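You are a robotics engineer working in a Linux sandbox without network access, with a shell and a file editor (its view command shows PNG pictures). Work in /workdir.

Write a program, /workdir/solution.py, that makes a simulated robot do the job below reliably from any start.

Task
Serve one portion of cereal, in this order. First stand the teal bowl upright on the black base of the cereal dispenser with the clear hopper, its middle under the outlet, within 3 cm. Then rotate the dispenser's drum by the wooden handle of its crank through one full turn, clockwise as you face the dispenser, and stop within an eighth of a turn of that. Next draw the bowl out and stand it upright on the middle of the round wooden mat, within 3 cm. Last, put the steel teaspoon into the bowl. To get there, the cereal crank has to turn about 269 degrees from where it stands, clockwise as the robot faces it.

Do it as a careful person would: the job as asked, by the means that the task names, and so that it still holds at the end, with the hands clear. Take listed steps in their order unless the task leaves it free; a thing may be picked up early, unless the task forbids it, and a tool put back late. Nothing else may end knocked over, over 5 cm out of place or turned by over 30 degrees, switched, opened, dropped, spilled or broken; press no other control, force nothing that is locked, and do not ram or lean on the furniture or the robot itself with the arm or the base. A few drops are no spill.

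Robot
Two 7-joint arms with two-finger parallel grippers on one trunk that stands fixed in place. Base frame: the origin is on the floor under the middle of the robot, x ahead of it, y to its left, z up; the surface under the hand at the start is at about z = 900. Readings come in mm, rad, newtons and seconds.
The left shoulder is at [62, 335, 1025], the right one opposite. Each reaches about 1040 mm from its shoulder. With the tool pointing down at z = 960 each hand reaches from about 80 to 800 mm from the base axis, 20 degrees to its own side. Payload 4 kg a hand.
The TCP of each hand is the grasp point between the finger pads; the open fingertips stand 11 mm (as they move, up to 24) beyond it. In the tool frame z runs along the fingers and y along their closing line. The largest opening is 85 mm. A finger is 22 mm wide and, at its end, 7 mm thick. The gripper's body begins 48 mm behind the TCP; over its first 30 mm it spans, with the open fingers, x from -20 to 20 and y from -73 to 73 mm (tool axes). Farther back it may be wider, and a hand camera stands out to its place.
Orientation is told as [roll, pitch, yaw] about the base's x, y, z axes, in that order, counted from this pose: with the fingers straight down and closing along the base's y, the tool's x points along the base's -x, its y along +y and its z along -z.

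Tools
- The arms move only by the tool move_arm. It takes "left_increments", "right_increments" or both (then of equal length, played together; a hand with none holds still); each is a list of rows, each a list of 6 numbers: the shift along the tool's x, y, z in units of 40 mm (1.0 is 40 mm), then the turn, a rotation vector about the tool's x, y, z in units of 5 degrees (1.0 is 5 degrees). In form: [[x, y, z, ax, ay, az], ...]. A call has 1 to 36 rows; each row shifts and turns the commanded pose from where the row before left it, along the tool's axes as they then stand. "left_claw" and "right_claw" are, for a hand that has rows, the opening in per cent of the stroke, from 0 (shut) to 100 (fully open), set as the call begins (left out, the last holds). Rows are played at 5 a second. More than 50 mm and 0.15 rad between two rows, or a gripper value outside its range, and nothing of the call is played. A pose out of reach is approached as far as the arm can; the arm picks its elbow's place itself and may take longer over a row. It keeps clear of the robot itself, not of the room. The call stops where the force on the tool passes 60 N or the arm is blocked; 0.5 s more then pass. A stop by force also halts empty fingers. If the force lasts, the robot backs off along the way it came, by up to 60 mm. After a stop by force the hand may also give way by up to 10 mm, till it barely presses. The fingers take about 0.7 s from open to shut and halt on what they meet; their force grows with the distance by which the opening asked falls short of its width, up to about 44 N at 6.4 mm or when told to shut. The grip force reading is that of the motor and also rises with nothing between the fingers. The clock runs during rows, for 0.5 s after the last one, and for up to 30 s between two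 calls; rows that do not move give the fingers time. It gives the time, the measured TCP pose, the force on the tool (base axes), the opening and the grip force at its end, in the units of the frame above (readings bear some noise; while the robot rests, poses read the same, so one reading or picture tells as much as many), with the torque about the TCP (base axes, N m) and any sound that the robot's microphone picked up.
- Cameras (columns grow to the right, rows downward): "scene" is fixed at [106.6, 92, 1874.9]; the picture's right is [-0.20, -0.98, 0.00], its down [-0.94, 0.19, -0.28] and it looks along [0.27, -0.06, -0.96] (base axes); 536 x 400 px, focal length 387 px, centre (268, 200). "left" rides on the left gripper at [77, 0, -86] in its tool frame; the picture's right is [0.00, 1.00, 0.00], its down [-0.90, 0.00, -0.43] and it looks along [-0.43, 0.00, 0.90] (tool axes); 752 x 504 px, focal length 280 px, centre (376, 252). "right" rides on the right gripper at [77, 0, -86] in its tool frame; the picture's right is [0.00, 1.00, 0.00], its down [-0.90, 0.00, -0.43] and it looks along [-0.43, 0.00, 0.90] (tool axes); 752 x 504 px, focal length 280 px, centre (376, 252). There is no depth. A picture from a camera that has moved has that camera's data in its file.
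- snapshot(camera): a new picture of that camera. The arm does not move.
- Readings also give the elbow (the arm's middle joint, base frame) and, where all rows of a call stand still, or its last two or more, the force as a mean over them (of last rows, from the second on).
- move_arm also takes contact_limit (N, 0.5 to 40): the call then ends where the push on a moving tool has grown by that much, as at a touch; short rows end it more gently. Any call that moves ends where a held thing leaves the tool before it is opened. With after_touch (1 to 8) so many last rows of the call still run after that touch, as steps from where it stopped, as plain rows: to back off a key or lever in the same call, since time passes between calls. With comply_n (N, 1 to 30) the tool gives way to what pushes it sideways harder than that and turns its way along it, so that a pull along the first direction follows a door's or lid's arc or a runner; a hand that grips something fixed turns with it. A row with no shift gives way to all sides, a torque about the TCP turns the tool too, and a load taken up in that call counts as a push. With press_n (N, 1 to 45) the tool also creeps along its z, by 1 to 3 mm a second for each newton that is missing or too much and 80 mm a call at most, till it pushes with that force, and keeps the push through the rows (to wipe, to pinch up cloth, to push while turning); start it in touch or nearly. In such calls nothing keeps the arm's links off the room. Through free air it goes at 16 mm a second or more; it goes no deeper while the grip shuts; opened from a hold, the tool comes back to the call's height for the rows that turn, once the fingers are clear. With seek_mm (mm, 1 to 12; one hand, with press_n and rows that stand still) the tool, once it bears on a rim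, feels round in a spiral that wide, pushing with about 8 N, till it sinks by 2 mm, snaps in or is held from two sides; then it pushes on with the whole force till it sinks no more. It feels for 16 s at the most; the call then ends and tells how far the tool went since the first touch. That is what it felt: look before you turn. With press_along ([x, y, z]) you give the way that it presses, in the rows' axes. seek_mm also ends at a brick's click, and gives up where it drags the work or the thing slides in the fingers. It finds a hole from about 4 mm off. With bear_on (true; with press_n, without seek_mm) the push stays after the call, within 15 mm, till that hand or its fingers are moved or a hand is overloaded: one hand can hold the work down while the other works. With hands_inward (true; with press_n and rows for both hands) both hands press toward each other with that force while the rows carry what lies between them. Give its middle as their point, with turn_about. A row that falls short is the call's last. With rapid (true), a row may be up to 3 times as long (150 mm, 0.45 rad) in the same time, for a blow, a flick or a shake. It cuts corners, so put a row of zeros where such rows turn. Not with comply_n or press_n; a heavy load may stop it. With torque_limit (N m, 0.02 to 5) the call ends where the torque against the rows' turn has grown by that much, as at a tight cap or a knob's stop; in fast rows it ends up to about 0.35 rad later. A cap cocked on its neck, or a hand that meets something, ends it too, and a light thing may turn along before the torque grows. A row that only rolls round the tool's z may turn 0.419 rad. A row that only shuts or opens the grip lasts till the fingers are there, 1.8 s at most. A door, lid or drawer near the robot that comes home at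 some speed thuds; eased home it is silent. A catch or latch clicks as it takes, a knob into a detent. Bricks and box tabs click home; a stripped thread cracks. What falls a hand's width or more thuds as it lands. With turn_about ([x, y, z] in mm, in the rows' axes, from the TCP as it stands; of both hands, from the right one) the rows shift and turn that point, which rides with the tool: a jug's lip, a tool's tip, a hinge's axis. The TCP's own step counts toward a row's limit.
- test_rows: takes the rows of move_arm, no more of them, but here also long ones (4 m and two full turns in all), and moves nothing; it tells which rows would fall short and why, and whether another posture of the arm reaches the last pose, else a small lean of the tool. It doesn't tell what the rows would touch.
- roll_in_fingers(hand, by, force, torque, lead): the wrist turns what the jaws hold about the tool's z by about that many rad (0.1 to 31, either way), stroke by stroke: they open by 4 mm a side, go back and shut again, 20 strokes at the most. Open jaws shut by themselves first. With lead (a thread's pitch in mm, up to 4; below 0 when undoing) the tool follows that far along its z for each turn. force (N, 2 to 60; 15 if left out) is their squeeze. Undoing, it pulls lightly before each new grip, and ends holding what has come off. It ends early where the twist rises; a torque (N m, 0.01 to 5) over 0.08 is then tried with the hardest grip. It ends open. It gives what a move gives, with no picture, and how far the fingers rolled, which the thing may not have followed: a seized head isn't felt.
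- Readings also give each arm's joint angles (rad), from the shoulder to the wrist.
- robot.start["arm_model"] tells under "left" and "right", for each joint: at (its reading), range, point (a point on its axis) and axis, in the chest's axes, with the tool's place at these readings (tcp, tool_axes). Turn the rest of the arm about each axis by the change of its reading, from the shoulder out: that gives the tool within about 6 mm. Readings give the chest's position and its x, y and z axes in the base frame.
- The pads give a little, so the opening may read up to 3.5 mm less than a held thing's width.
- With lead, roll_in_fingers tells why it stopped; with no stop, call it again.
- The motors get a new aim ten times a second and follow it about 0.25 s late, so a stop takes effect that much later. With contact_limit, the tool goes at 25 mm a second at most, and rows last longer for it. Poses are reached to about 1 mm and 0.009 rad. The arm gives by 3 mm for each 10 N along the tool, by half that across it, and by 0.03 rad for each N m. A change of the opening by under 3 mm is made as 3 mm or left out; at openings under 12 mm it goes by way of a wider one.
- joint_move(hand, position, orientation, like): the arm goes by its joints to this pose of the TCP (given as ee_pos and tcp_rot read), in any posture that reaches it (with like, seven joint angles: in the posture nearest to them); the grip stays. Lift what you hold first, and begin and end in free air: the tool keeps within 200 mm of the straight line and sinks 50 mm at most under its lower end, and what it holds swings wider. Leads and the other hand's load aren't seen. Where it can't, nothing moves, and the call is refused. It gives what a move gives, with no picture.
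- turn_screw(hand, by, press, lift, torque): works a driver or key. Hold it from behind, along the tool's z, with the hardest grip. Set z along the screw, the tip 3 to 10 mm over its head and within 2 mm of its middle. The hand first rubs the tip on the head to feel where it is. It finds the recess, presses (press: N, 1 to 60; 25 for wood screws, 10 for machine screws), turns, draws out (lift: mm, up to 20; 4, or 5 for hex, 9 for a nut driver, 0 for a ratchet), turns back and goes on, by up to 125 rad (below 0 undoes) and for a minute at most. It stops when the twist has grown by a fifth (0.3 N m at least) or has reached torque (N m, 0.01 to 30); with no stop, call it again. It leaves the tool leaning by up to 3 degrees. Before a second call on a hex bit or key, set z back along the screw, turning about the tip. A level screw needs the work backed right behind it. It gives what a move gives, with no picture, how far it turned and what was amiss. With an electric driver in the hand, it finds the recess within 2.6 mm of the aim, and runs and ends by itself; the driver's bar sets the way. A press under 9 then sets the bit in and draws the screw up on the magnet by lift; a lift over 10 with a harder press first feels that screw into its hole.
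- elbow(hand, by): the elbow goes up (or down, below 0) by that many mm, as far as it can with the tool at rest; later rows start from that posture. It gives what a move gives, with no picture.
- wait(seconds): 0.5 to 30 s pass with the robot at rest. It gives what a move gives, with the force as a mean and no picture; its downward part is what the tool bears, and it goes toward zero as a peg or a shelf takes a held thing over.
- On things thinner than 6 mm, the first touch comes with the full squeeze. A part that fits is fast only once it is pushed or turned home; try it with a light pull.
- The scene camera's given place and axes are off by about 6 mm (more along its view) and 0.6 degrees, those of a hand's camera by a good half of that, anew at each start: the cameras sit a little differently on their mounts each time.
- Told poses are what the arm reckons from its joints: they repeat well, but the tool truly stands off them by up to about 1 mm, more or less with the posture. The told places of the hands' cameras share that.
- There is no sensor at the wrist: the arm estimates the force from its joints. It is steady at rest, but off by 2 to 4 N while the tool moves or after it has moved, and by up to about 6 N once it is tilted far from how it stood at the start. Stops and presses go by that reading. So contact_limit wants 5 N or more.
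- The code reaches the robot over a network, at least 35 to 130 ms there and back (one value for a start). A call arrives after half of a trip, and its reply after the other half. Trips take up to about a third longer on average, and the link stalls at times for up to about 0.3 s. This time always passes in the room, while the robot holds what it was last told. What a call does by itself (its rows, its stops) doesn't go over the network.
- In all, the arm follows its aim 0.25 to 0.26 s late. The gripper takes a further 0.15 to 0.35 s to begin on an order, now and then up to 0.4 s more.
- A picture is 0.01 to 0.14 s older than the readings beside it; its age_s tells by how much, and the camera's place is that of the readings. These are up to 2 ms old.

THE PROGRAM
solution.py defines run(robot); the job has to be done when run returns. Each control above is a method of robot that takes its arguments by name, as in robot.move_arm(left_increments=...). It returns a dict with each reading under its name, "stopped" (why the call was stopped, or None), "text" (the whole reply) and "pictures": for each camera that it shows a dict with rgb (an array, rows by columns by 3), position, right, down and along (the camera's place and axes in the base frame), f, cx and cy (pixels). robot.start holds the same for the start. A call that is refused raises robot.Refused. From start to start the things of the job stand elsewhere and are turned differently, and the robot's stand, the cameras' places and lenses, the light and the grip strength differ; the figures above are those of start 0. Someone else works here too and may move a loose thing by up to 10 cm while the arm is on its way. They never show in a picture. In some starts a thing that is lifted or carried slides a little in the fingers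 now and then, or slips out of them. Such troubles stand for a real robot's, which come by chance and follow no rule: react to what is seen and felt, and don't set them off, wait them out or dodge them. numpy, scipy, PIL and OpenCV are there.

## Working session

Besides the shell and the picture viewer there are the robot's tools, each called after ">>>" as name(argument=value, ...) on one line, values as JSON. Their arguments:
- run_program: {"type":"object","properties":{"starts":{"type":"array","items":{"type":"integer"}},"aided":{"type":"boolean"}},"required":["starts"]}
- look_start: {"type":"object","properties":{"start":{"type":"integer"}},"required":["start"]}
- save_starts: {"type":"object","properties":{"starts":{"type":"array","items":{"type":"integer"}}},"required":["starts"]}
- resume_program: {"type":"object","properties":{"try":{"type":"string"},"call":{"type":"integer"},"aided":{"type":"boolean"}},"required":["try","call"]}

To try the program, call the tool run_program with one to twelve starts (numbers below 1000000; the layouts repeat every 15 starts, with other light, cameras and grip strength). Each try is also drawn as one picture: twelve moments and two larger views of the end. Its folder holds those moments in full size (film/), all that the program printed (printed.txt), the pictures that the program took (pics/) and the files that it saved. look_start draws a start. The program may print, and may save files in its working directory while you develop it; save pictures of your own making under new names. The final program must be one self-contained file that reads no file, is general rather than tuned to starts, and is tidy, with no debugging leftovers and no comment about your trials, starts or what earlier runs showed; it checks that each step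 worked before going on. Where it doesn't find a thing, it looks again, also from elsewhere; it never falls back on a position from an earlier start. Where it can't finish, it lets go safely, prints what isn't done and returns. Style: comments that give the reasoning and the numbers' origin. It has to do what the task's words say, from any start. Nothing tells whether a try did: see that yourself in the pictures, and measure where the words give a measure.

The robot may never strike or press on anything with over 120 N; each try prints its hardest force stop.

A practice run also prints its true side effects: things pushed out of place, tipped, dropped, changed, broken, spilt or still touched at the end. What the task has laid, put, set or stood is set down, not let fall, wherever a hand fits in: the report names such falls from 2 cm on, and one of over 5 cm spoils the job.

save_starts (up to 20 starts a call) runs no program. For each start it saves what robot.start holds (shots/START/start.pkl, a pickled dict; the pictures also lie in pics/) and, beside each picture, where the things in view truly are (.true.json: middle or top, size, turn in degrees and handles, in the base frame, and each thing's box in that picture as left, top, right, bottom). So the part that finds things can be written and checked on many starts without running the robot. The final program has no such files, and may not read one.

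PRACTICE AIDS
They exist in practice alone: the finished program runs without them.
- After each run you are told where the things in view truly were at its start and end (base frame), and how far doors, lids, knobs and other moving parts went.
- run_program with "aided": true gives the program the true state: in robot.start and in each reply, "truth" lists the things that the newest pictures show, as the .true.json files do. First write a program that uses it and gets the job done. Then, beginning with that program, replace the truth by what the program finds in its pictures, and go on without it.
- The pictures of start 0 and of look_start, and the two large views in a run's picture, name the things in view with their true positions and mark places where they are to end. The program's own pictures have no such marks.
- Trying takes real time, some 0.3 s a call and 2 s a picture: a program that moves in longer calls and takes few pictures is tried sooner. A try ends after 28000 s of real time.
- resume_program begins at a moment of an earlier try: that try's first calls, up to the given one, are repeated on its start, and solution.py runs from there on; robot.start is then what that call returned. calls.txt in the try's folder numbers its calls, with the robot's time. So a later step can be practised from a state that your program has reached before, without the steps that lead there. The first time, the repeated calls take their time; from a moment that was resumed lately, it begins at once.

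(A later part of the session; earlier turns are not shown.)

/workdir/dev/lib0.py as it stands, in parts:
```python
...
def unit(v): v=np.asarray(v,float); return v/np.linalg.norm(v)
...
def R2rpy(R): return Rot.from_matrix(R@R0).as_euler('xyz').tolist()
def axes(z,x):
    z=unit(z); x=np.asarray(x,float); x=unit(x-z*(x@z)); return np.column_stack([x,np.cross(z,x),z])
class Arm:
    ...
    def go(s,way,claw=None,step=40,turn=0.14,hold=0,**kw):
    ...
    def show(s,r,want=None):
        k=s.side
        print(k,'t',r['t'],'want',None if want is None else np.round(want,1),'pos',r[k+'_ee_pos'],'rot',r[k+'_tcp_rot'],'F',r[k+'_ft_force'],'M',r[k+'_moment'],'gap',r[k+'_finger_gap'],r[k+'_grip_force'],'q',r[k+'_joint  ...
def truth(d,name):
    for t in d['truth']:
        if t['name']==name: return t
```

View /workdir/pics/a.png

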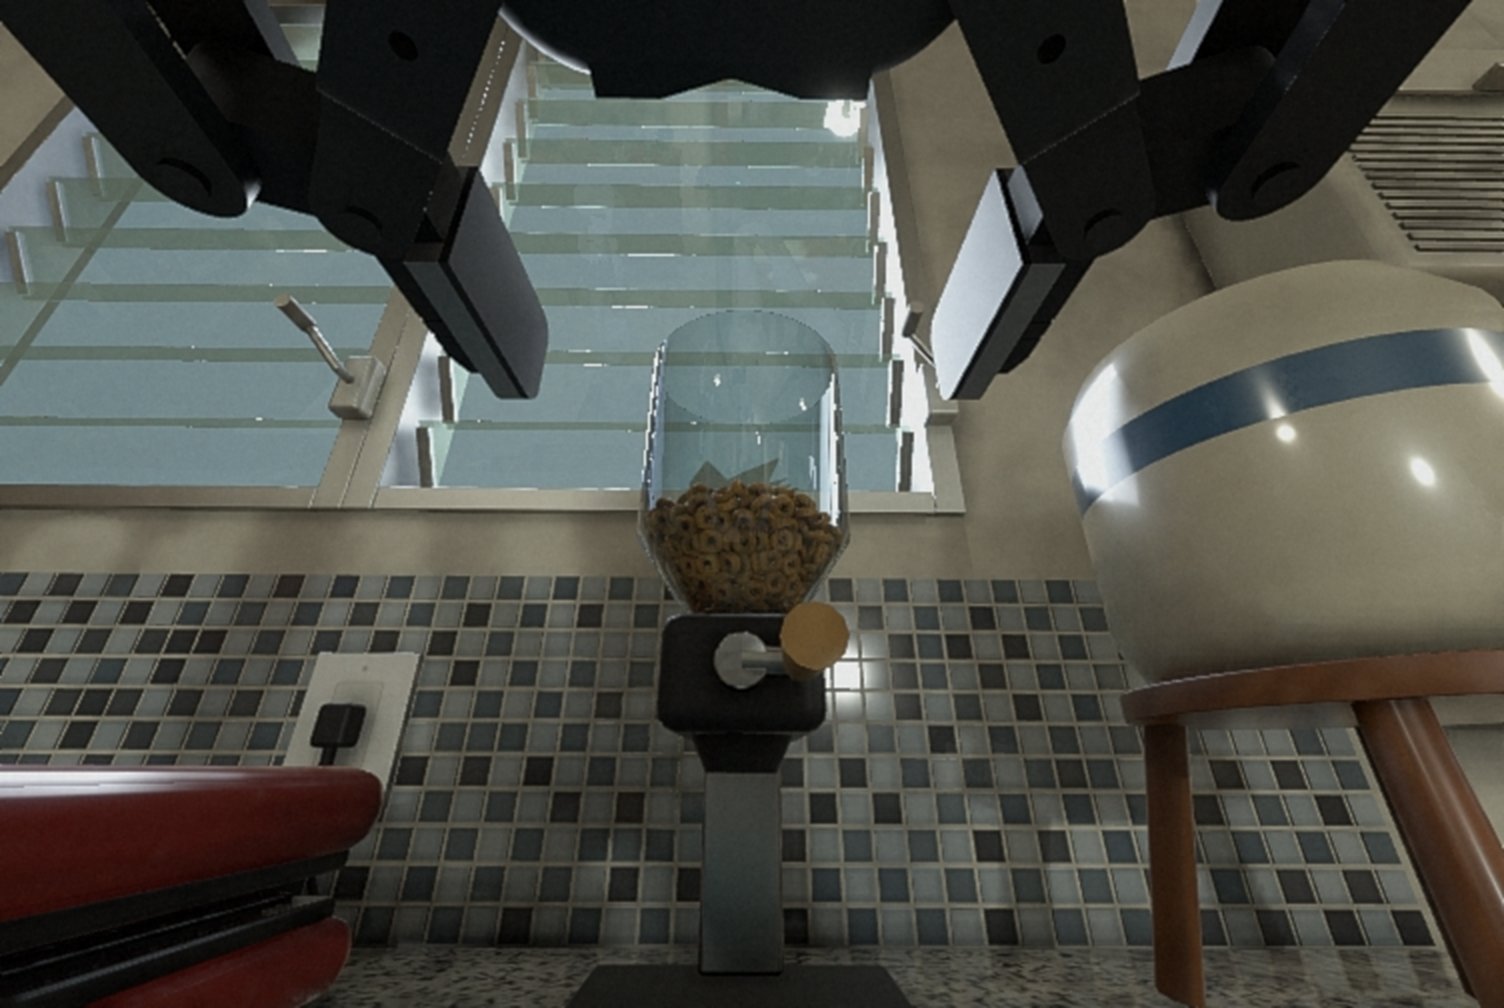

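```bash
cd /workdir; ls; ls dev runs; cat > dev/kin.py <<'E'
import numpy as np, pickle
from scipy.spatial.transform import Rotation as Rot
def rod(a,t):
    K=np.array([[0,-a[2],a[1]],[a[2],0,-a[0]],[-a[1],a[0],0]]); return np.eye(3)+np.sin(t)*K+(1-np.cos(t))*K@K
class Kin:
    def __init__(s,start,side):
        m=start['arm_model'][side]; c=np.array(start['chest position'])
        s.at=np.array(m['at']); s.lim=np.array(m['range']); s.pt=np.array(m['point'])+c
        s.ax=np.array(m['axis']); s.ax/=np.linalg.norm(s.ax,axis=1)[:,None]
        s.tcp=np.array(m['tcp'])+c; s.T=np.array(m['tool_axes']).T
    def fk(s,q):
        R=np.eye(3); t=np.zeros(3); P=[];A=[]
        for i in range(7):
            P.append(R@s.pt[i]+t); A.append(R@s.ax[i])
            Ri=rod(s.ax[i],q[i]-s.at[i]); t=t+R@(s.pt[i]-Ri@s.pt[i]); R=R@Ri
        return R@s.tcp+t,R@s.T,np.array(P),np.array(A)
if __name__=='__main__':
    d=pickle.load(open('shots/3/start.pkl','rb'))
    K=Kin(d,'right')
    np.set_printoptions(precision=3,suppress=True)
    for q in ([-1.63, -0.585, -2.388, 2.323, 2.203, 1.044, 0.051],[-2.267, -0.599, -3.025, 2.356, 2.347, 1.391, -3.06],[0]*7):
        p,R,P,A=K.fk(q); print(p,'\n',R,'\n',P,'\n',A)
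    K=Kin(d,'left')
    p,R,P,A=K.fk([0]*7); print(p,'\n',R,'\n',P,'\n',A)
    print(K.fk([-0.342, 1.492, -2.517, 1.396, 1.527, 1.611, 3.06])[0])
E
python3 dev/kin.py
```

```text
dev
pics
runs
shots
solution.py
start0
summ.py
dev:
lib0.py

runs:
002_start3
[ 520.747  -80.103 1099.158] 
 [[-0.     0.005  1.   ]
 [-0.005  1.    -0.005]
 [-1.    -0.005 -0.   ]] 
 [[  60.    -330.1    896.3  ]
 [  54.632 -329.843 1024.7  ]
 [  55.191 -213.433 1200.072]
 [  57.607  -93.564 1373.031]
 [ 158.009  -82.01  1190.639]
 [ 211.251  -78.325 1099.124]
 [ 378.748  -79.354 1099.14 ]] 
 [[ 0.     0.     1.   ]
 [ 0.998 -0.059  0.   ]
 [-0.033 -0.551 -0.834]
 [-0.694  0.613 -0.378]
 [-0.503 -0.037  0.864]
 [-0.005 -0.999 -0.046]
 [-1.     0.005  0.   ]]
[ 560.174 -105.415 1063.406] 
 [[-0.    -0.002  1.   ]
 [-0.007 -1.    -0.002]
 [ 1.    -0.007  0.   ]] 
 [[  60.    -330.1    896.3  ]
 [  55.838 -326.701 1024.7  ]
 [ 127.094 -231.578 1198.428]
 [ 198.658 -136.042 1371.749]
 [ 231.668 -113.53  1167.093]
 [ 250.675 -104.589 1063.256]
 [ 418.174 -105.103 1063.41 ]] 
 [[ 0.     0.     1.   ]
 [ 0.767 -0.641  0.   ]
 [-0.362 -0.433 -0.826]
 [-0.7    0.711 -0.065]
 [-0.179 -0.087  0.98 ]
 [-0.002 -0.996 -0.088]
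 [-1.     0.002 -0.   ]]
[  60.068 -328.741 2069.314] 
 [[-1. -0. -0.]
 [ 0. -1. -0.]
 [-0. -0.  1.]] 
 [[  60.    -330.1    896.3  ]
 [  60.061 -335.474 1024.7  ]
 [  59.991 -341.808 1235.097]
 [  59.959 -335.389 1445.448]
 [  59.95  -329.11  1653.874]
 [  59.935 -328.875 1759.814]
 [  60.008 -328.738 1927.314]] 
 [[ 0.  0.  1.]
 [ 0.  1.  0.]
 [ 0. -0. -1.]
 [-0.  1. -0.]
 [ 0.  0. -1.]
 [ 0.  1.  0.]
 [ 0.  0. -1.]]
[  60.082  328.634 2069.393] 
 [[-1.  0. -0.]
 [-0. -1.  0.]
 [-0.  0.  1.]] 
 [[  60.     329.9    896.3  ]
 [  59.97   335.26  1024.7  ]
 [  59.985  341.639 1235.111]
 [  59.944  335.273 1445.463]
 [  59.909  328.87  1653.896]
 [  59.981  328.717 1759.893]
 [  60.065  328.575 1927.293]] 
 [[ 0.  0. -1.]
 [ 0.  1.  0.]
 [-0.  0.  1.]
 [ 0.  1. -0.]
 [-0.  0.  1.]
 [-0.  1. -0.]
 [-0.  0.  1.]]
[ 621.851  101.264 1130.618]
```

```bash
cd /workdir; cat > dev/lib1.py <<'E'
UPPER,FORE,HAND=420.8,314.4,309.5
LIM=np.array([3.054,2.199,3.054,2.531,3.054,2.042,3.054])
def postures(side,p,R,n=72):
    sg=1 if side=='left' else -1
    S=np.array([60,330*sg,1024.7]); W=np.asarray(p,float)-HAND*R[:,2]
    d=np.linalg.norm(W-S)
    if d>UPPER+FORE-2 or d<245: return np.zeros((0,7)),np.zeros((0,3))
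    a=(W-S)/d; up=unit(np.array([0,0,1.])-a*a[2]); sd=np.cross(a,up)
    l=(d*d+UPPER**2-FORE**2)/(2*d); r=math.sqrt(UPPER**2-l*l)
    psi=np.linspace(-math.pi,math.pi,n,endpoint=False)
    E=S+a*l+r*(np.cos(psi)[:,None]*up+np.sin(psi)[:,None]*sd)
    z=(E-S)/UPPER; f=(W-E)/FORE; y=np.cross(z,f); y/=np.linalg.norm(y,axis=1)[:,None]
    q4=math.acos(np.clip(z[0]@f[0],-1,1))
    Ru=np.stack([np.cross(y,z),y,z],2); Rf=np.stack([np.cross(y,f),y,f],2)
    s=Rot.from_matrix(Ru).as_euler('ZYZ'); w=Rot.from_matrix(Rf.transpose(0,2,1)@(R@np.diag([-1.,-1,1]))).as_euler('ZYZ')
    out=[]
    fl=lambda e: np.column_stack([e[:,0]+math.pi,-e[:,1],e[:,2]+math.pi])
    for ss in (s,fl(s)):
        for ww in (w,fl(w)):
            q=np.column_stack([-sg*ss[:,0],ss[:,1],sg*ss[:,2],np.full(n,q4),sg*ww[:,0],ww[:,1],sg*ww[:,2]])
            out.append((q+math.pi)%(2*math.pi)-math.pi)
    return np.vstack(out),np.vstack([E]*4)
def best_posture(side,p,R,q0,margin=0.15):
    Q,E=postures(side,p,R)
    m=(LIM-abs(Q)).min(1) if len(Q) else np.zeros(0)
    ok=(m>margin)&(E[:,2]>1150)&(E[:,1]*(1 if side=='left' else -1)>100)
    if not ok.any(): return None
    c=np.abs(Q-q0).sum(1)*0.3-np.minimum(m,0.6)*3-E[:,2]/200
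    c[~ok]=1e9
    return Q[c.argmin()]
def jm(A,p,R):
    q=best_posture(A.side,p,R,A.q)
    if q is None: print('no posture',A.side,p); return False
    try:
        r=A.r.joint_move(hand=A.side,position=[float(v) for v in p],orientation=R2rpy(R),like=q.tolist())
    except A.r.Refused as e:
        print('refused',e); return False
    A.S['last']=r; print('like',q.round(2)); A.show(r,p); return True
def cam_pose(eye,target,toolside):
    """tool pose for camera at eye, target 15 deg off axis in the free part; toolside: where the tool's axis lies from the camera"""
    d=unit(np.asarray(target,float)-eye); x=-unit(np.asarray(toolside,float)-d*(d@np.asarray(toolside,float)))
    a=math.radians(10); z=d*math.cos(a)+x*math.sin(a); R=axes(z,x)
    return np.asarray(eye,float)-R@np.array([77,0,-86.]),R
E
sed -i 's/^        print(k,.t.,r/        log(k,"t",r/' dev/lib0.py
cat >> dev/lib0.py <<'E'
def log(*a):
    with open('log.txt','a') as f: print(*a,file=f)
E
cat dev/lib0.py dev/lib1.py > solution.py; cat >> solution.py <<'E'
def run(robot):
    S={'last':robot.start}
    L=Arm(robot,'left',S); Rr=Arm(robot,'right',S)
    snap=lambda c: robot.snapshot(camera=c)
    # start 14: pivot 720,-53 ; bowl 513,53
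    L.go([([330,300,1250],L.R)])
    p,R=cam_pose([400,-330,1150],[513,53,930],[0,0,1])
    # bowl from the side, low
    Rb=axes([0.75,0.66,-0.35],[0,0,-1]); 
    Rr.go([([400,-150,1150],Rr.R)])
    Rb=axes([0.35,0.94,-0.55],[0,0,-1])
    jm(Rr,[430,-130,1150],Rb)
    Rr.go([([440,-100,985],Rb)]); snap('right')
    Rr.go([([470,-40,1000],Rb)]); snap('right')
    Rr.go([([430,-130,1200],Rb)])
    jm(Rr,[400,-300,1250],axes([0.5,0,-0.8],[0,0,-1])); snap('right')
    # dispenser from its left
    Rv=axes([0.35,-0.94,-0.45],[0,0,-1])
    jm(L,[560,180,1200],Rv)
    L.go([([690,120,1100],Rv)]); snap('left')
    Rv=axes([0.0,-1,-0.45],[0,0,-1])
    L.go([([720,120,1100],Rv)]); snap('left')
    L.go([([720,100,1060],Rv)]); snap('left')
    L.go([([560,180,1200],Rv)])
    # the hands look at each other
    jm(L,[450,100,1150],axes([0,0,-1],[0,1,0]))
    L.go([(L.p,L.R)],claw=25,hold=4)
    Rv=axes([0,1,-0.45],[0,0,-1])
    p,R=cam_pose([450,-170,1230],[450,100,1230],[0,0,1])
    if jm(Rr,p,R): snap('right')
    L.go([(L.p,axes([0,0,-1],[1,0,0]))],claw=0,hold=4); snap('right')
    snap('scene')
E
python3 - <<'E'
exec(open('/workdir/solution.py').read())
import sys; sys.path.insert(0,'/workdir/dev')
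from kin import Kin
d=pickle.load(open('/workdir/shots/3/start.pkl','rb'))
for side in ('left','right'):
    K=Kin(d,side); R=axes([1,.2,-.4],[0,1,0]); Q,E=postures(side,[520,0,1100],R)
    print(max(np.linalg.norm(K.fk(q)[0]-[520,0,1100]) for q in Q), max(abs(K.fk(q)[1]-R).max() for q in Q))
E
```

```text
24.70606823960733 0.00025812555798557235
24.851264434543943 0.00021391417472987895
```

>>> run_program(starts=[14])

```text
start 14: the program ran to its end; ended at 60 s after 25 calls; force stops 0; side effects: none; picture: runs/003_start14/film.png
truly, at the start (base frame, mm): cereal bowl middle [513.0, 53.0, 930.0], turned 83.0 degrees; spot under the cereal dispenser top [760.0, -53.0, 912.0], turned -90.0 degrees; cereal crank middle [688.0, -71.0, 1063.0], turned to 91.2 degrees (shut 0.0, open 360.0); trivet middle [510.0, 265.0, 905.0], turned -175.0 degrees; teaspoon middle [530.0, -407.0, 903.0], turned 107.0 degrees; crock spigot middle [619.0, -300.0, 1128.0], turned to 0.0 degrees (shut 0.0, open 70.0); dish brush middle [440.0, -393.0, 920.0], turned 90.0 degrees; sandwich press switch middle [639.0, 270.0, 928.0], turned to -7.0 degrees (shut -7.0, open 7.0)
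truly, at the end (base frame, mm): cereal bowl middle [511.0, -41.0, 930.0], turned 83.0 degrees; spot under the cereal dispenser top [760.0, -53.0, 912.0], turned -90.0 degrees; cereal crank middle [688.0, -71.0, 1063.0], turned to 91.2 degrees (shut 0.0, open 360.0); trivet middle [510.0, 265.0, 905.0], turned -175.0 degrees; teaspoon middle [530.0, -407.0, 903.0], turned 107.0 degrees; crock spigot middle [619.0, -300.0, 1128.0], turned to 0.0 degrees (shut 0.0, open 70.0); cereal dispenser middle [778.0, -53.0, 1080.0], turned -90.0 degrees; sandwich press plate middle [753.0, 380.0, 993.0], turned to -0.0 degrees (shut 0.0, open 100.0); water crock middle [749.0, -300.0, 1078.0], turned -90.0 degrees
truly, parts that move: cereal crank turns from 0 (shut) to 360 (open) degrees: 91.2 at the start, 91.2 to 91.2 on the way, 91.2 at the end; crock spigot turns from 0 (shut) to 70 (open) degrees: 0 at the start, 0 to 0 on the way, 0 at the end; sandwich press switch turns from -7 (shut) to 7 (open) degrees: -7 at the start, -7 to -7 on the way, -7 at the end; water cupboard drawer slides from 0 (shut) to 406 (open) mm: 0 at the start, 0 to 0 on the way, 0 at the end; sandwich press plate turns from 0 (shut) to 100 (open) degrees: -0 at the start, -0 to -0 on the way, -0 at the end; door-side garden louvre first slat turns from 0 (shut) to 76 (open) degrees: 35 at the start, 35 to 35 on the way, 35 at the end
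like [-0.19  0.01  0.    2.05 -1.18  1.21 -1.2 ]
like [-1.3  -0.52 -0.6   1.59 -0.63  1.51 -2.56]
like [-0.09  0.3   0.24  1.61 -1.24  1.44 -1.27]
like [ 0.65  0.34  0.19  1.11 -0.06  1.69 -2.05]
like [-0.72  0.29 -0.79  1.64 -1.22  1.42 -1.32]
```

```bash
cd /workdir/runs/003_start14; ls . pics | tr '\n' ' '; cut -c1-260 log.txt | sed -e 's/F \[.*gap/gap/' ; cd /workdir; cat > mont.py <<'E'
import sys
from PIL import Image
cols=int(sys.argv[1]); sc=float(sys.argv[2]); fs=sys.argv[3:]
ims=[Image.open(f).convert('RGB') for f in fs]
w=int(max(i.width for i in ims)*sc); h=int(max(i.height for i in ims)*sc)
W=Image.new('RGB',(w*cols,h*((len(ims)+cols-1)//cols)))
for k,i in enumerate(ims): W.paste(i.resize((int(i.width*sc),int(i.height*sc)),Image.LANCZOS),((k%cols)*w,(k//cols)*h))
W.save('/workdir/pics/m.png')
E
python3 mont.py 2 1 $(ls runs/003_start14/pics/*.png | grep -v 000_ | grep -v scene)
```

```text
.: calls.txt film film.png log.txt pics printed.txt solution.py  pics: 000_left.json 000_left.png 000_right.json 000_right.png 000_scene.json 000_scene.png 006_right.json 006_right.png 008_right.json 008_right.png 012_right.json 012_right.png 016_left.json 016_left.png 018_left.json 018_left.png 021_left.json 021_left.png 028_right.json 028_right.png 030_right.json 030_right.png 031_scene.json 031_scene.png left t 2.3 want [ 330  300 1250] pos [330.3, 299.5, 1249.1] rot [0.0, 0.0, 0.002] gap 85.2 0.1 q [0.272, -0.054, 0.15, 1.255, 0.009, 1.941, 3.021] stop None [] None
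right t 3.3 want [ 400 -150 1150] pos [400.5, -150.1, 1150.3] rot [0.0, 0.005, 0.0] gap 85.2 0.1 q [0.332, 0.182, -0.19, 1.325, 0.033, 1.642, 2.625] stop None [] None
right t 15.0 want [ 430 -130 1150] pos [429.8, -129.4, 1150.4] rot [-0.007, -1.066, 1.218] gap 85.2 0.0 q [-0.037, -0.003, 0.159, 2.058, -1.175, 1.21, -1.199] stop None [] None
right t 16.6 want [ 440 -100  985] pos [439.3, -99.8, 984.5] rot [-0.002, -1.076, 1.217] gap 85.2 0.1 q [-0.009, 0.37, 0.105, 2.34, -1.585, 1.054, -0.496] stop None [] None
right t 17.6 want [ 470  -40 1000] pos [470.9, -39.4, 1000.0] rot [0.013, -1.061, 1.206] gap 85.2 0.1 q [0.14, 0.37, 0.035, 2.211, -1.665, 0.915, -0.658] stop None [] None
right t 19.6 want [ 430 -130 1200] pos [428.6, -131.6, 1199.6] rot [-0.003, -1.074, 1.213] gap 85.2 0.0 q [-0.033, -0.056, 0.166, 1.943, -1.122, 1.279, -1.36] stop None [] None
right t 23.8 want [ 400 -300 1250] pos [400.1, -299.5, 1250.4] rot [0.0, -0.559, -0.004] gap 85.2 0.1 q [-1.274, -0.496, -0.602, 1.578, -0.606, 1.497, -2.585] stop None [] None
left t 37.8 want [ 560  180 1200] pos [560.0, 179.6, 1199.5] rot [-0.004, -1.146, -1.213] gap 85.2 0.1 q [-0.082, 0.291, 0.264, 1.614, -1.244, 1.445, -1.272] stop None [] None
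left t 40.1 want [ 690  120 1100] pos [690.1, 120.4, 1101.3] rot [0.005, -1.155, -1.216] gap 85.2 0.0 q [0.005, 0.639, 0.192, 1.391, -1.374, 1.265, -1.206] stop None [] None
left t 42.1 want [ 720  120 1100] pos [720.1, 119.5, 1100.3] rot [-0.003, -1.145, -1.569] gap 85.2 0.0 q [-0.066, 0.988, 0.143, 0.675, -1.25, 1.679, -1.428] stop None [] None
left t 43.1 want [ 720  100 1060] pos [720.3, 101.4, 1062.1] rot [0.005, -1.129, -1.578] gap 85.2 0.0 q [-0.033, 0.997, 0.141, 0.766, -1.232, 1.609, -1.344] stop None [] None
left t 45.0 want [ 560  180 1200] pos [559.9, 181.6, 1196.0] rot [0.002, -1.168, -1.569] gap 85.2 0.1 q [-0.192, 0.524, 0.131, 1.281, -1.164, 1.763, -1.229] stop None [] None
left t 48.9 want [ 450  100 1150] pos [449.9, 100.0, 1150.8] rot [-0.002, -0.003, -1.567] gap 85.2 0.0 q [0.663, 0.34, 0.22, 1.112, -0.077, 1.698, -2.04] stop None [] None
left t 51.3 want [ 449.9  100.  1150.8] pos [449.9, 99.8, 1150.7] rot [-0.004, -0.004, -1.569] gap 21.6 0.0 q [0.663, 0.34, 0.22, 1.112, -0.077, 1.698, -2.04] stop None [] None
right t 55.6 want [ 450.   -71.9 1290.9] pos [449.7, -72.1, 1290.7] rot [0.017, -1.393, 1.553] gap 85.2 0.1 q [-0.707, 0.309, -0.78, 1.623, -1.204, 1.421, -1.325] stop None [] None
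left t 59.5 want [ 449.9   99.8 1150.6] pos [450.5, 99.7, 1150.1] rot [-0.004, 0.001, 3.14] gap 0.0 30.5 q [0.494, 0.346, -0.063, 1.103, 0.024, 1.695, -0.548] stop None [] None
```

View /workdir/pics/m.png

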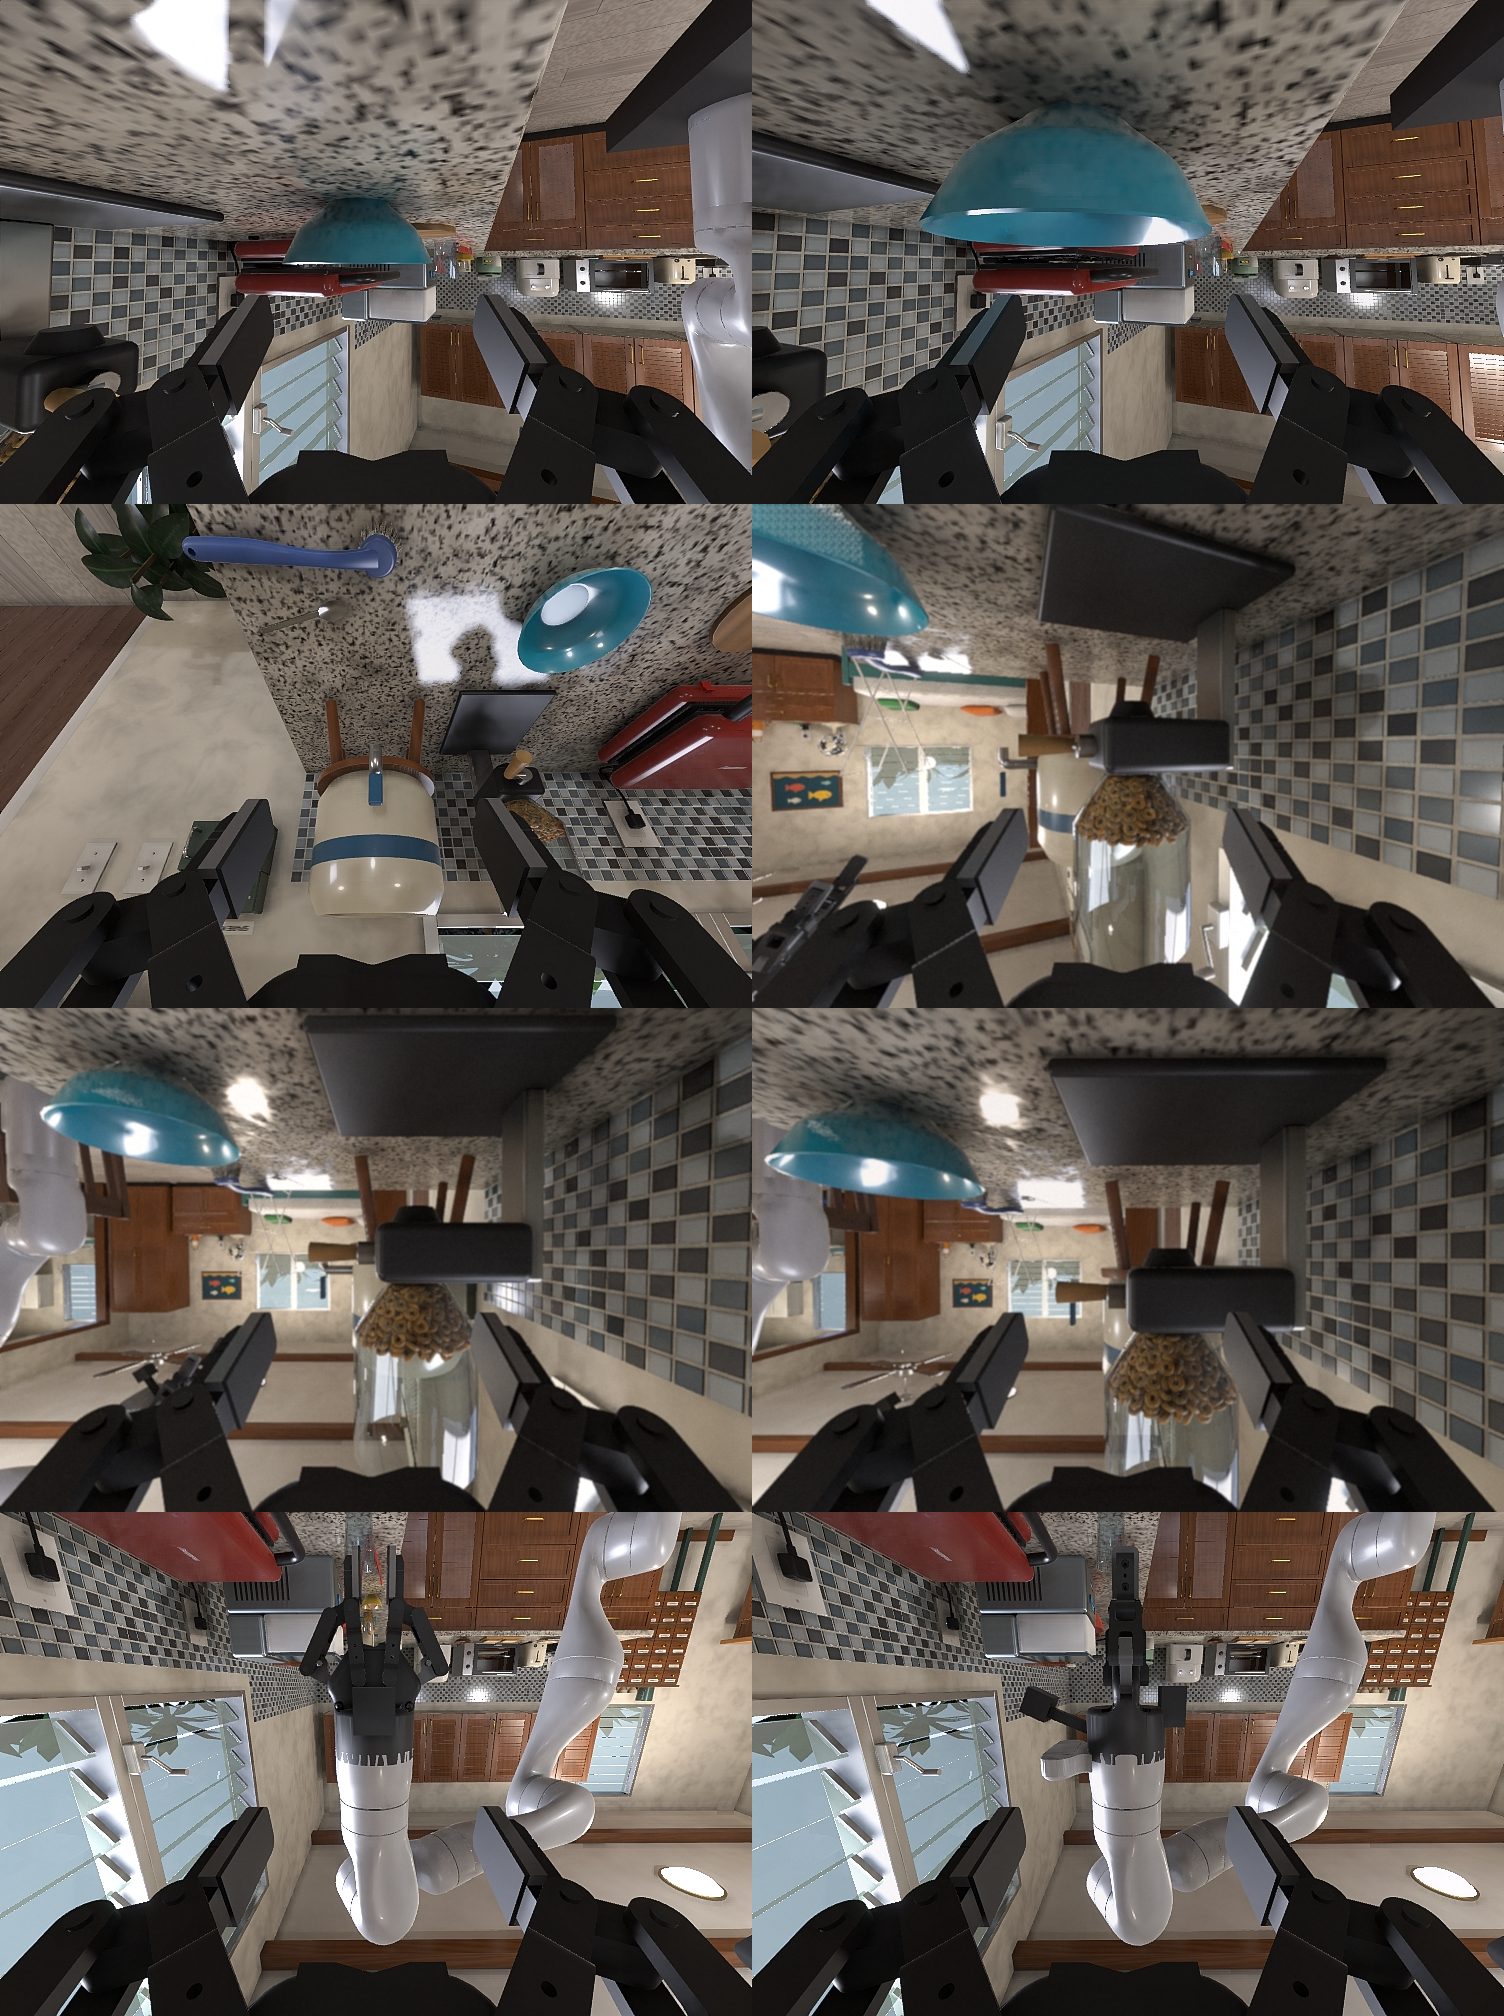

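```bash
cd /workdir; cat > dev/vis.py <<'E'
import numpy as np, json, cv2
def load(path):
    d=json.load(open(path+'.json')); d={k:np.array(v) if isinstance(v,list) else v for k,v in d.items()}
    d['rgb']=cv2.imread(path+'.png')[:,:,::-1].copy(); return d
def proj(p,X):
    D=np.asarray(X,float)-p['position']; z=D@p['along']
    return np.stack([p['cx']+p['f']*(D@p['right'])/z,p['cy']+p['f']*(D@p['down'])/z],-1)
def plane(p,o,a,b,ra,rb,res=0.4,grid=20,gain=1.0):
    A=np.arange(ra[0],ra[1],res); B=np.arange(rb[1],rb[0],-res)
    X=np.array(o,float)+A[None,:,None]*np.array(a,float)+B[:,None,None]*np.array(b,float)
    uv=proj(p,X).astype(np.float32)-0.5
    im=cv2.remap(p['rgb'],uv[...,0],uv[...,1],cv2.INTER_CUBIC)
    im=(255*(im/255.)**gain).astype(np.uint8); ov=im.copy()
    for v in range(int(np.ceil(ra[0]/grid))*grid,int(ra[1]),grid):
        c=int((v-ra[0])/res); cv2.line(ov,(c,0),(c,len(B)),(0,255,0),1); cv2.putText(im,str(v),(c+1,12),0,.38,(255,255,0)); cv2.putText(ov,str(v),(c+1,12),0,.38,(255,255,0))
    for v in range(int(np.ceil(rb[0]/grid))*grid,int(rb[1]),grid):
        c=int((rb[1]-v)/res); cv2.line(ov,(0,c),(len(A),c),(0,255,0),1); cv2.putText(im,str(v),(0,c-2),0,.38,(255,255,0)); cv2.putText(ov,str(v),(0,c-2),0,.38,(255,255,0))
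    return cv2.addWeighted(im,.7,ov,.3,0)
def save(name,ims,cols=None):
    cols=cols or len(ims); h=max(i.shape[0] for i in ims); w=max(i.shape[1] for i in ims)
    W=np.zeros((h*((len(ims)+cols-1)//cols),w*cols,3),np.uint8)
    for k,i in enumerate(ims):
        if i.ndim==2: i=np.dstack([i]*3)
        W[(k//cols)*h:(k//cols)*h+i.shape[0],(k%cols)*w:(k%cols)*w+i.shape[1]]=i
    cv2.imwrite('/workdir/pics/'+name+'.png',W[:,:,::-1])
E
python3 - <<'E'
import sys; sys.path.insert(0,'/workdir/dev')
from vis import *
P=lambda n: load('/workdir/runs/003_start14/pics/'+n)
g1=plane(P('028_right'),[450,100,1150.7],[1,0,0],[0,0,1],(-110,110),(-40,220),gain=.6)
g2=plane(P('030_right'),[450,100,1150.2],[1,0,0],[0,0,1],(-110,110),(-40,220),gain=.6)
d=plane(P('021_left'),[720,-66,0],[1,0,0],[0,0,1],(-100,120),(900,1160),gain=.7)
p=P('008_right'); c=np.array([511,-41,0.]); v=c-p['position']; v[2]=0; v/=np.linalg.norm(v); print(p['position'],np.linalg.norm((c-p['position'])[:2]))
b=plane(p,c,[v[1],-v[0],0],[0,0,1],(-110,110),(880,1000),grid=10)
p=P('006_right'); c=np.array([513,53,0.]); v=c-p['position']; v[2]=0; v/=np.linalg.norm(v); print(p['position'],np.linalg.norm((c-p['position'])[:2]))
b2=plane(p,c,[v[1],-v[0],0],[0,0,1],(-110,110),(880,1000),grid=10)
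f=plane(load('/workdir/runs/002_start3/pics/005_right'),[632,-80,0],[0,-1,0],[0,0,1],(-110,110),(900,1160),gain=.6)
f2=plane(load('/workdir/runs/002_start3/pics/005_right'),[712,-80,0],[0,-1,0],[0,0,1],(-110,110),(900,1160),gain=.6)
save('a',[g1,g2,np.vstack([b,b2]),d,f,f2],3)
E
```

```text
[ 430.7 -145.5  974.9] 131.7889980233555
[ 399.9 -206.   957.4] 282.61742692197873
```

View /workdir/pics/a.png

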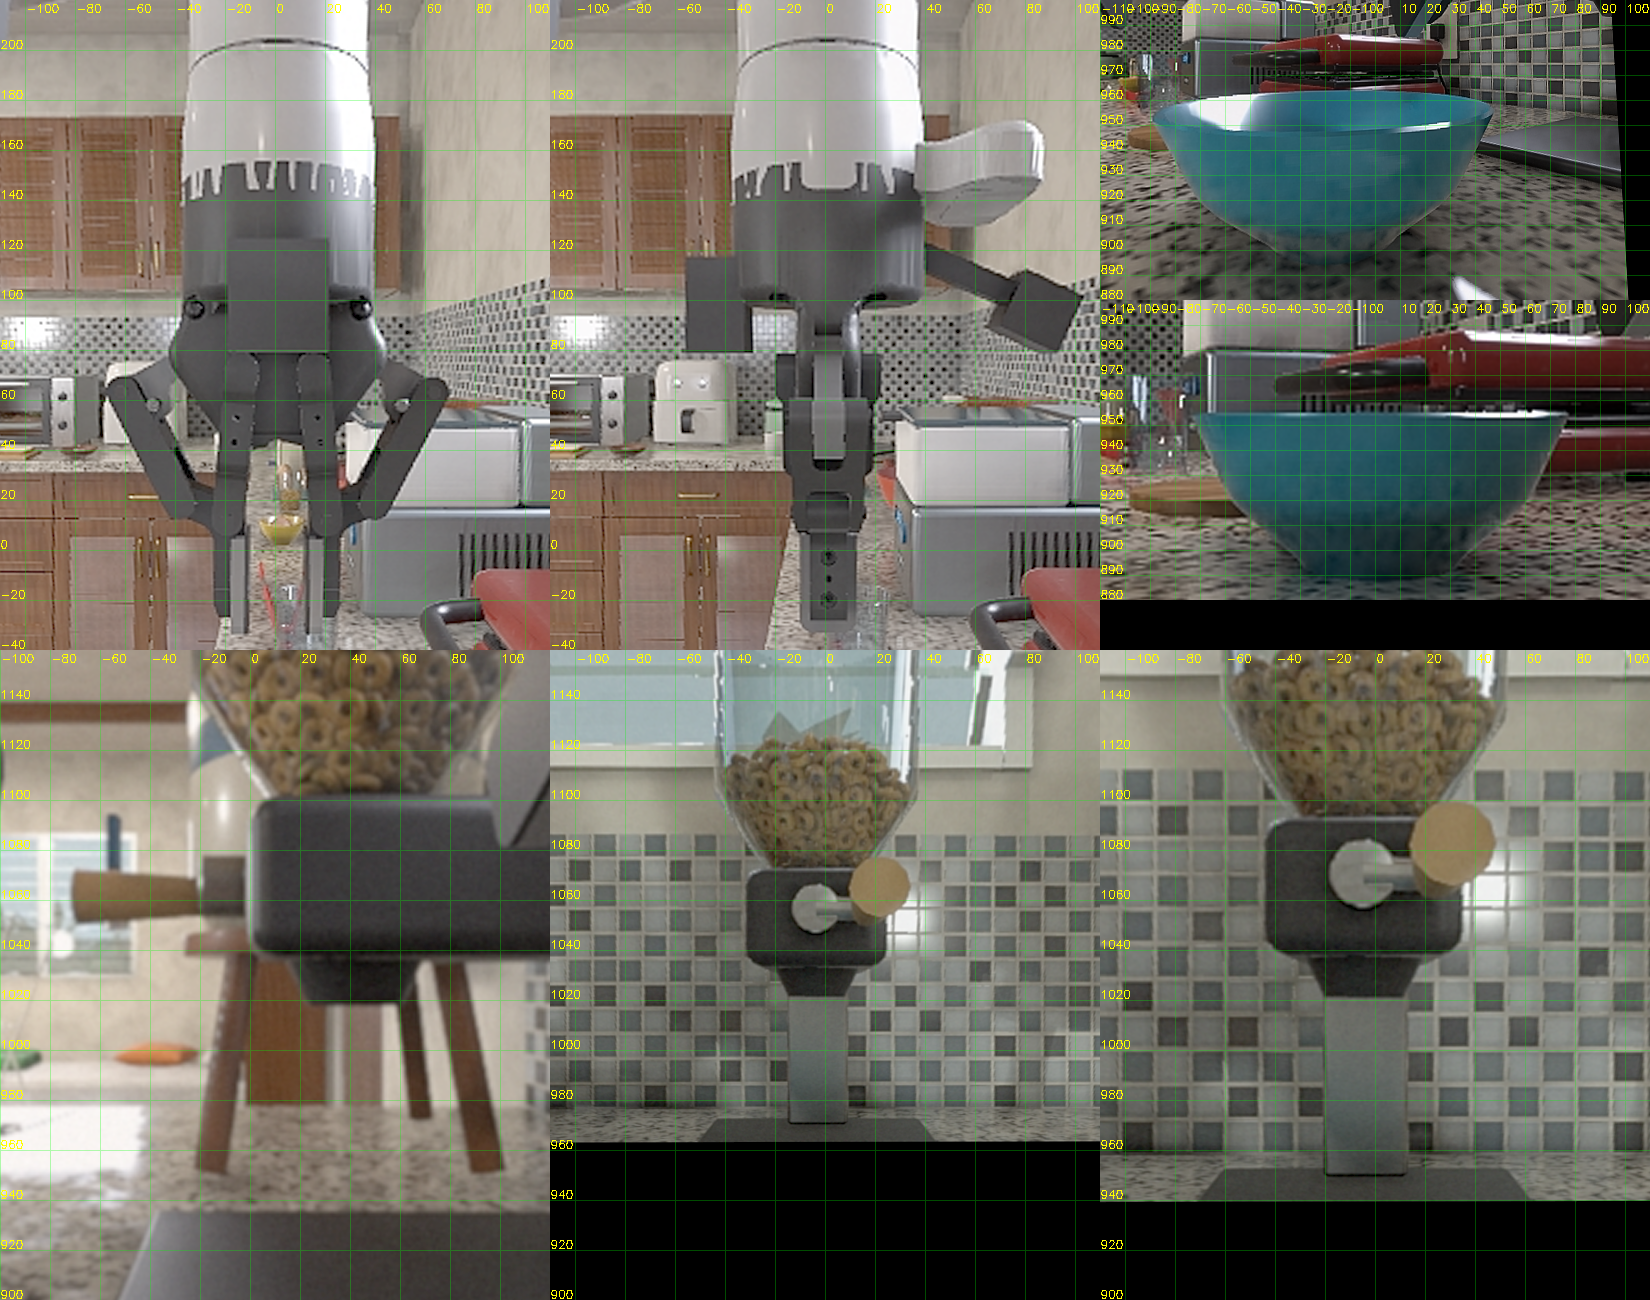

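```bash
cd /workdir; cat dev/lib0.py dev/lib1.py > solution.py; cat >> solution.py <<'E'
UP=np.array([0,0,1.])
def rimpose(c,al,th,side=1):
    al=math.radians(al); th=math.radians(th)
    e=np.array([-math.cos(al),math.sin(al),0]); z=-e*math.sin(th)-UP*math.cos(th)
    R=axes(z,side*np.cross(UP,e))
    return np.asarray(c,float)+64.6*e+47.3*UP-11*z,R
def run(robot):
    S={'last':robot.start}
    L=Arm(robot,'left',S); Rr=Arm(robot,'right',S)
    def snap(*cams):
        for c in cams: r=robot.snapshot(camera=c)
        r=robot.snapshot(camera='scene') if 0 else r
        for n in ('cereal bowl','cereal crank','cereal dispenser','teaspoon'):
            t=truth(r,n)
            if t: log('   ',n,t['centre'],t.get('tilt'),t.get('foot_top_z'),t.get('now'))
        return r
    T=robot.start
    spot=np.array(truth(T,'spot under the cereal dispenser')['top']); piv=np.array(truth(T,'cereal crank')['pivot'])
    p,R=cam_pose([300,-300,1150],[500,0,950],[0,0,1]); 
    Rr.go([([330,-300,1200],axes([0.5,0.45,-0.75],[-.5,-.5,-1]))],hold=2)
    c=np.array(truth(T,'cereal bowl')['centre']); c[2]=900
    p,R=rimpose(c,35,40)
    L.go([(p-60*R[:,2]+40*UP,R)],claw=50,hold=2)
    c=np.array(truth(snap('left'),'cereal bowl')['centre']); c[2]=900
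    p,R=rimpose(c,35,40)
    L.go([(p-60*R[:,2],R),(p,R)],step=20,hold=2); snap('left','right')
    L.go([(p,R)],claw=0,hold=6); snap('left','right')
    L.go([(p+20*UP,R)],step=10,hold=4); snap('left','right')
    p2,R=rimpose(spot,35,40)
    L.go([(p2+8*UP,R)],step=20,hold=4); snap('left','right')
    L.go([(p2-15*UP,R)],step=3,contact_limit=5); snap('left','right')
    L.go([(L.p,R)],claw=40,hold=6); snap('left','right')
    L.go([(L.p-50*R[:,2],R),(L.p-50*R[:,2]+[-100,50,80],R)],step=20); snap('left')
    L.go([([400,250,1150],R)],hold=2)
    # crank
    def cp(a,back=0,off=25):
        a=math.radians(a); h=np.array([0,-math.sin(a),math.cos(a)]); b=a-math.radians(off)
        return piv+26*h+[-62-back,0,0],axes([1,0,0],[0,-math.sin(b),math.cos(b)])
    p,R=cp(91.2,100)
    Rh=axes([1,0,0],[0,0,-1])
    Rr.go([(p+[-30,0,40],Rh),(p,R)],claw=60,hold=2); snap('right')
    Rr.go([cp(91.2)],step=20,hold=2); snap('right','left')
    Rr.go([cp(91.2)],claw=22,hold=6)
    for a in np.arange(91.2,360,30):
        Rr.go([cp(a+k*5) for k in range(1,7)],hold=2); snap('left')
    Rr.go([(Rr.p,Rr.R)],claw=60,hold=4)
    Rr.go([cp(361,100)],hold=2); snap('right','left','scene')
E
```

```text
(no output)
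```

>>> run_program(starts=[13], aided=true)

```text
start 13: the program ran to its end; ended at 64 s after 53 calls; force stops 0; side effects: none; picture: runs/004_start13/film.png
truly, at the start (base frame, mm): cereal bowl middle [388.0, -30.0, 930.0], turned 43.0 degrees; spot under the cereal dispenser top [660.0, -20.0, 912.0], turned -90.0 degrees; cereal crank middle [588.0, -39.0, 1063.0], turned to 91.2 degrees (shut 0.0, open 360.0); trivet middle [378.0, 179.0, 905.0], turned 7.0 degrees; teaspoon middle [457.0, -213.0, 903.0], turned 107.0 degrees; crock spigot middle [519.0, -300.0, 1128.0], turned to 0.0 degrees (shut 0.0, open 70.0); dish brush middle [340.0, -360.0, 920.0], turned 90.0 degrees; water crock middle [649.0, -300.0, 1078.0], turned -90.0 degrees; sandwich press switch middle [539.0, 270.0, 928.0], turned to -7.0 degrees (shut -7.0, open 7.0); cereal dispenser middle [678.0, -20.0, 1080.0], turned -90.0 degrees; water cupboard drawer middle [509.0, -178.0, 771.0], slid to 0.0 (shut 0.0, open 406.0); sandwich press plate middle [653.0, 380.0, 993.0], turned to -0.0 degrees (shut 0.0, open 100.0)
truly, at the end (base frame, mm): cereal bowl middle [665.0, -26.0, 942.0], turned 42.0 degrees; spot under the cereal dispenser top [660.0, -22.0, 912.0], turned -89.0 degrees; cereal crank middle [588.0, -22.0, 1082.0], turned to 357.1 degrees (shut 0.0, open 360.0); trivet middle [378.0, 179.0, 905.0], turned 7.0 degrees; teaspoon middle [457.0, -213.0, 903.0], turned 107.0 degrees; cereal dispenser middle [678.0, -22.0, 1080.0], turned -89.0 degrees; sandwich press switch middle [539.0, 270.0, 928.0], turned to -7.0 degrees (shut -7.0, open 7.0); crock spigot middle [519.0, -300.0, 1128.0], turned to 0.0 degrees (shut 0.0, open 70.0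); sandwich press plate middle [653.0, 380.0, 993.0], turned to -0.0 degrees (shut 0.0, open 100.0); water crock middle [649.0, -300.0, 1078.0], turned -90.0 degrees; measuring beaker middle [380.0, 540.0, 948.0], turned 90.0 degrees; water cupboard drawer middle [509.0, -178.0, 771.0], slid to 0.0 (shut 0.0, open 406.0); sandwich press middle [676.0, 380.0, 934.0], turned -90.0 degrees; dish brush middle [340.0, -360.0, 920.0], turned 90.0 degrees; snack cupboard drawer middle [509.0, 427.0, 771.0], slid to 0.0 (shut 0.0, open 406.0)
truly, parts that move: cereal crank turns from 0 (shut) to 360 (open) degrees: 91.2 at the start, 91.2 to 357.1 on the way, 357.1 at the end; crock spigot turns from 0 (shut) to 70 (open) degrees: 0 at the start, 0 to 0 on the way, 0 at the end; sandwich press switch turns from -7 (shut) to 7 (open) degrees: -7 at the start, -7 to -7 on the way, -7 at the end; water cupboard drawer slides from 0 (shut) to 406 (open) mm: 0 at the start, 0 to 0 on the way, 0 at the end; sandwich press plate turns from 0 (shut) to 100 (open) degrees: -0 at the start, -0 to -0 on the way, -0 at the end; snack cupboard drawer slides from 0 (shut) to 406 (open) mm: 0 at the start, 0 to 0 on the way, 0 at the end
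```

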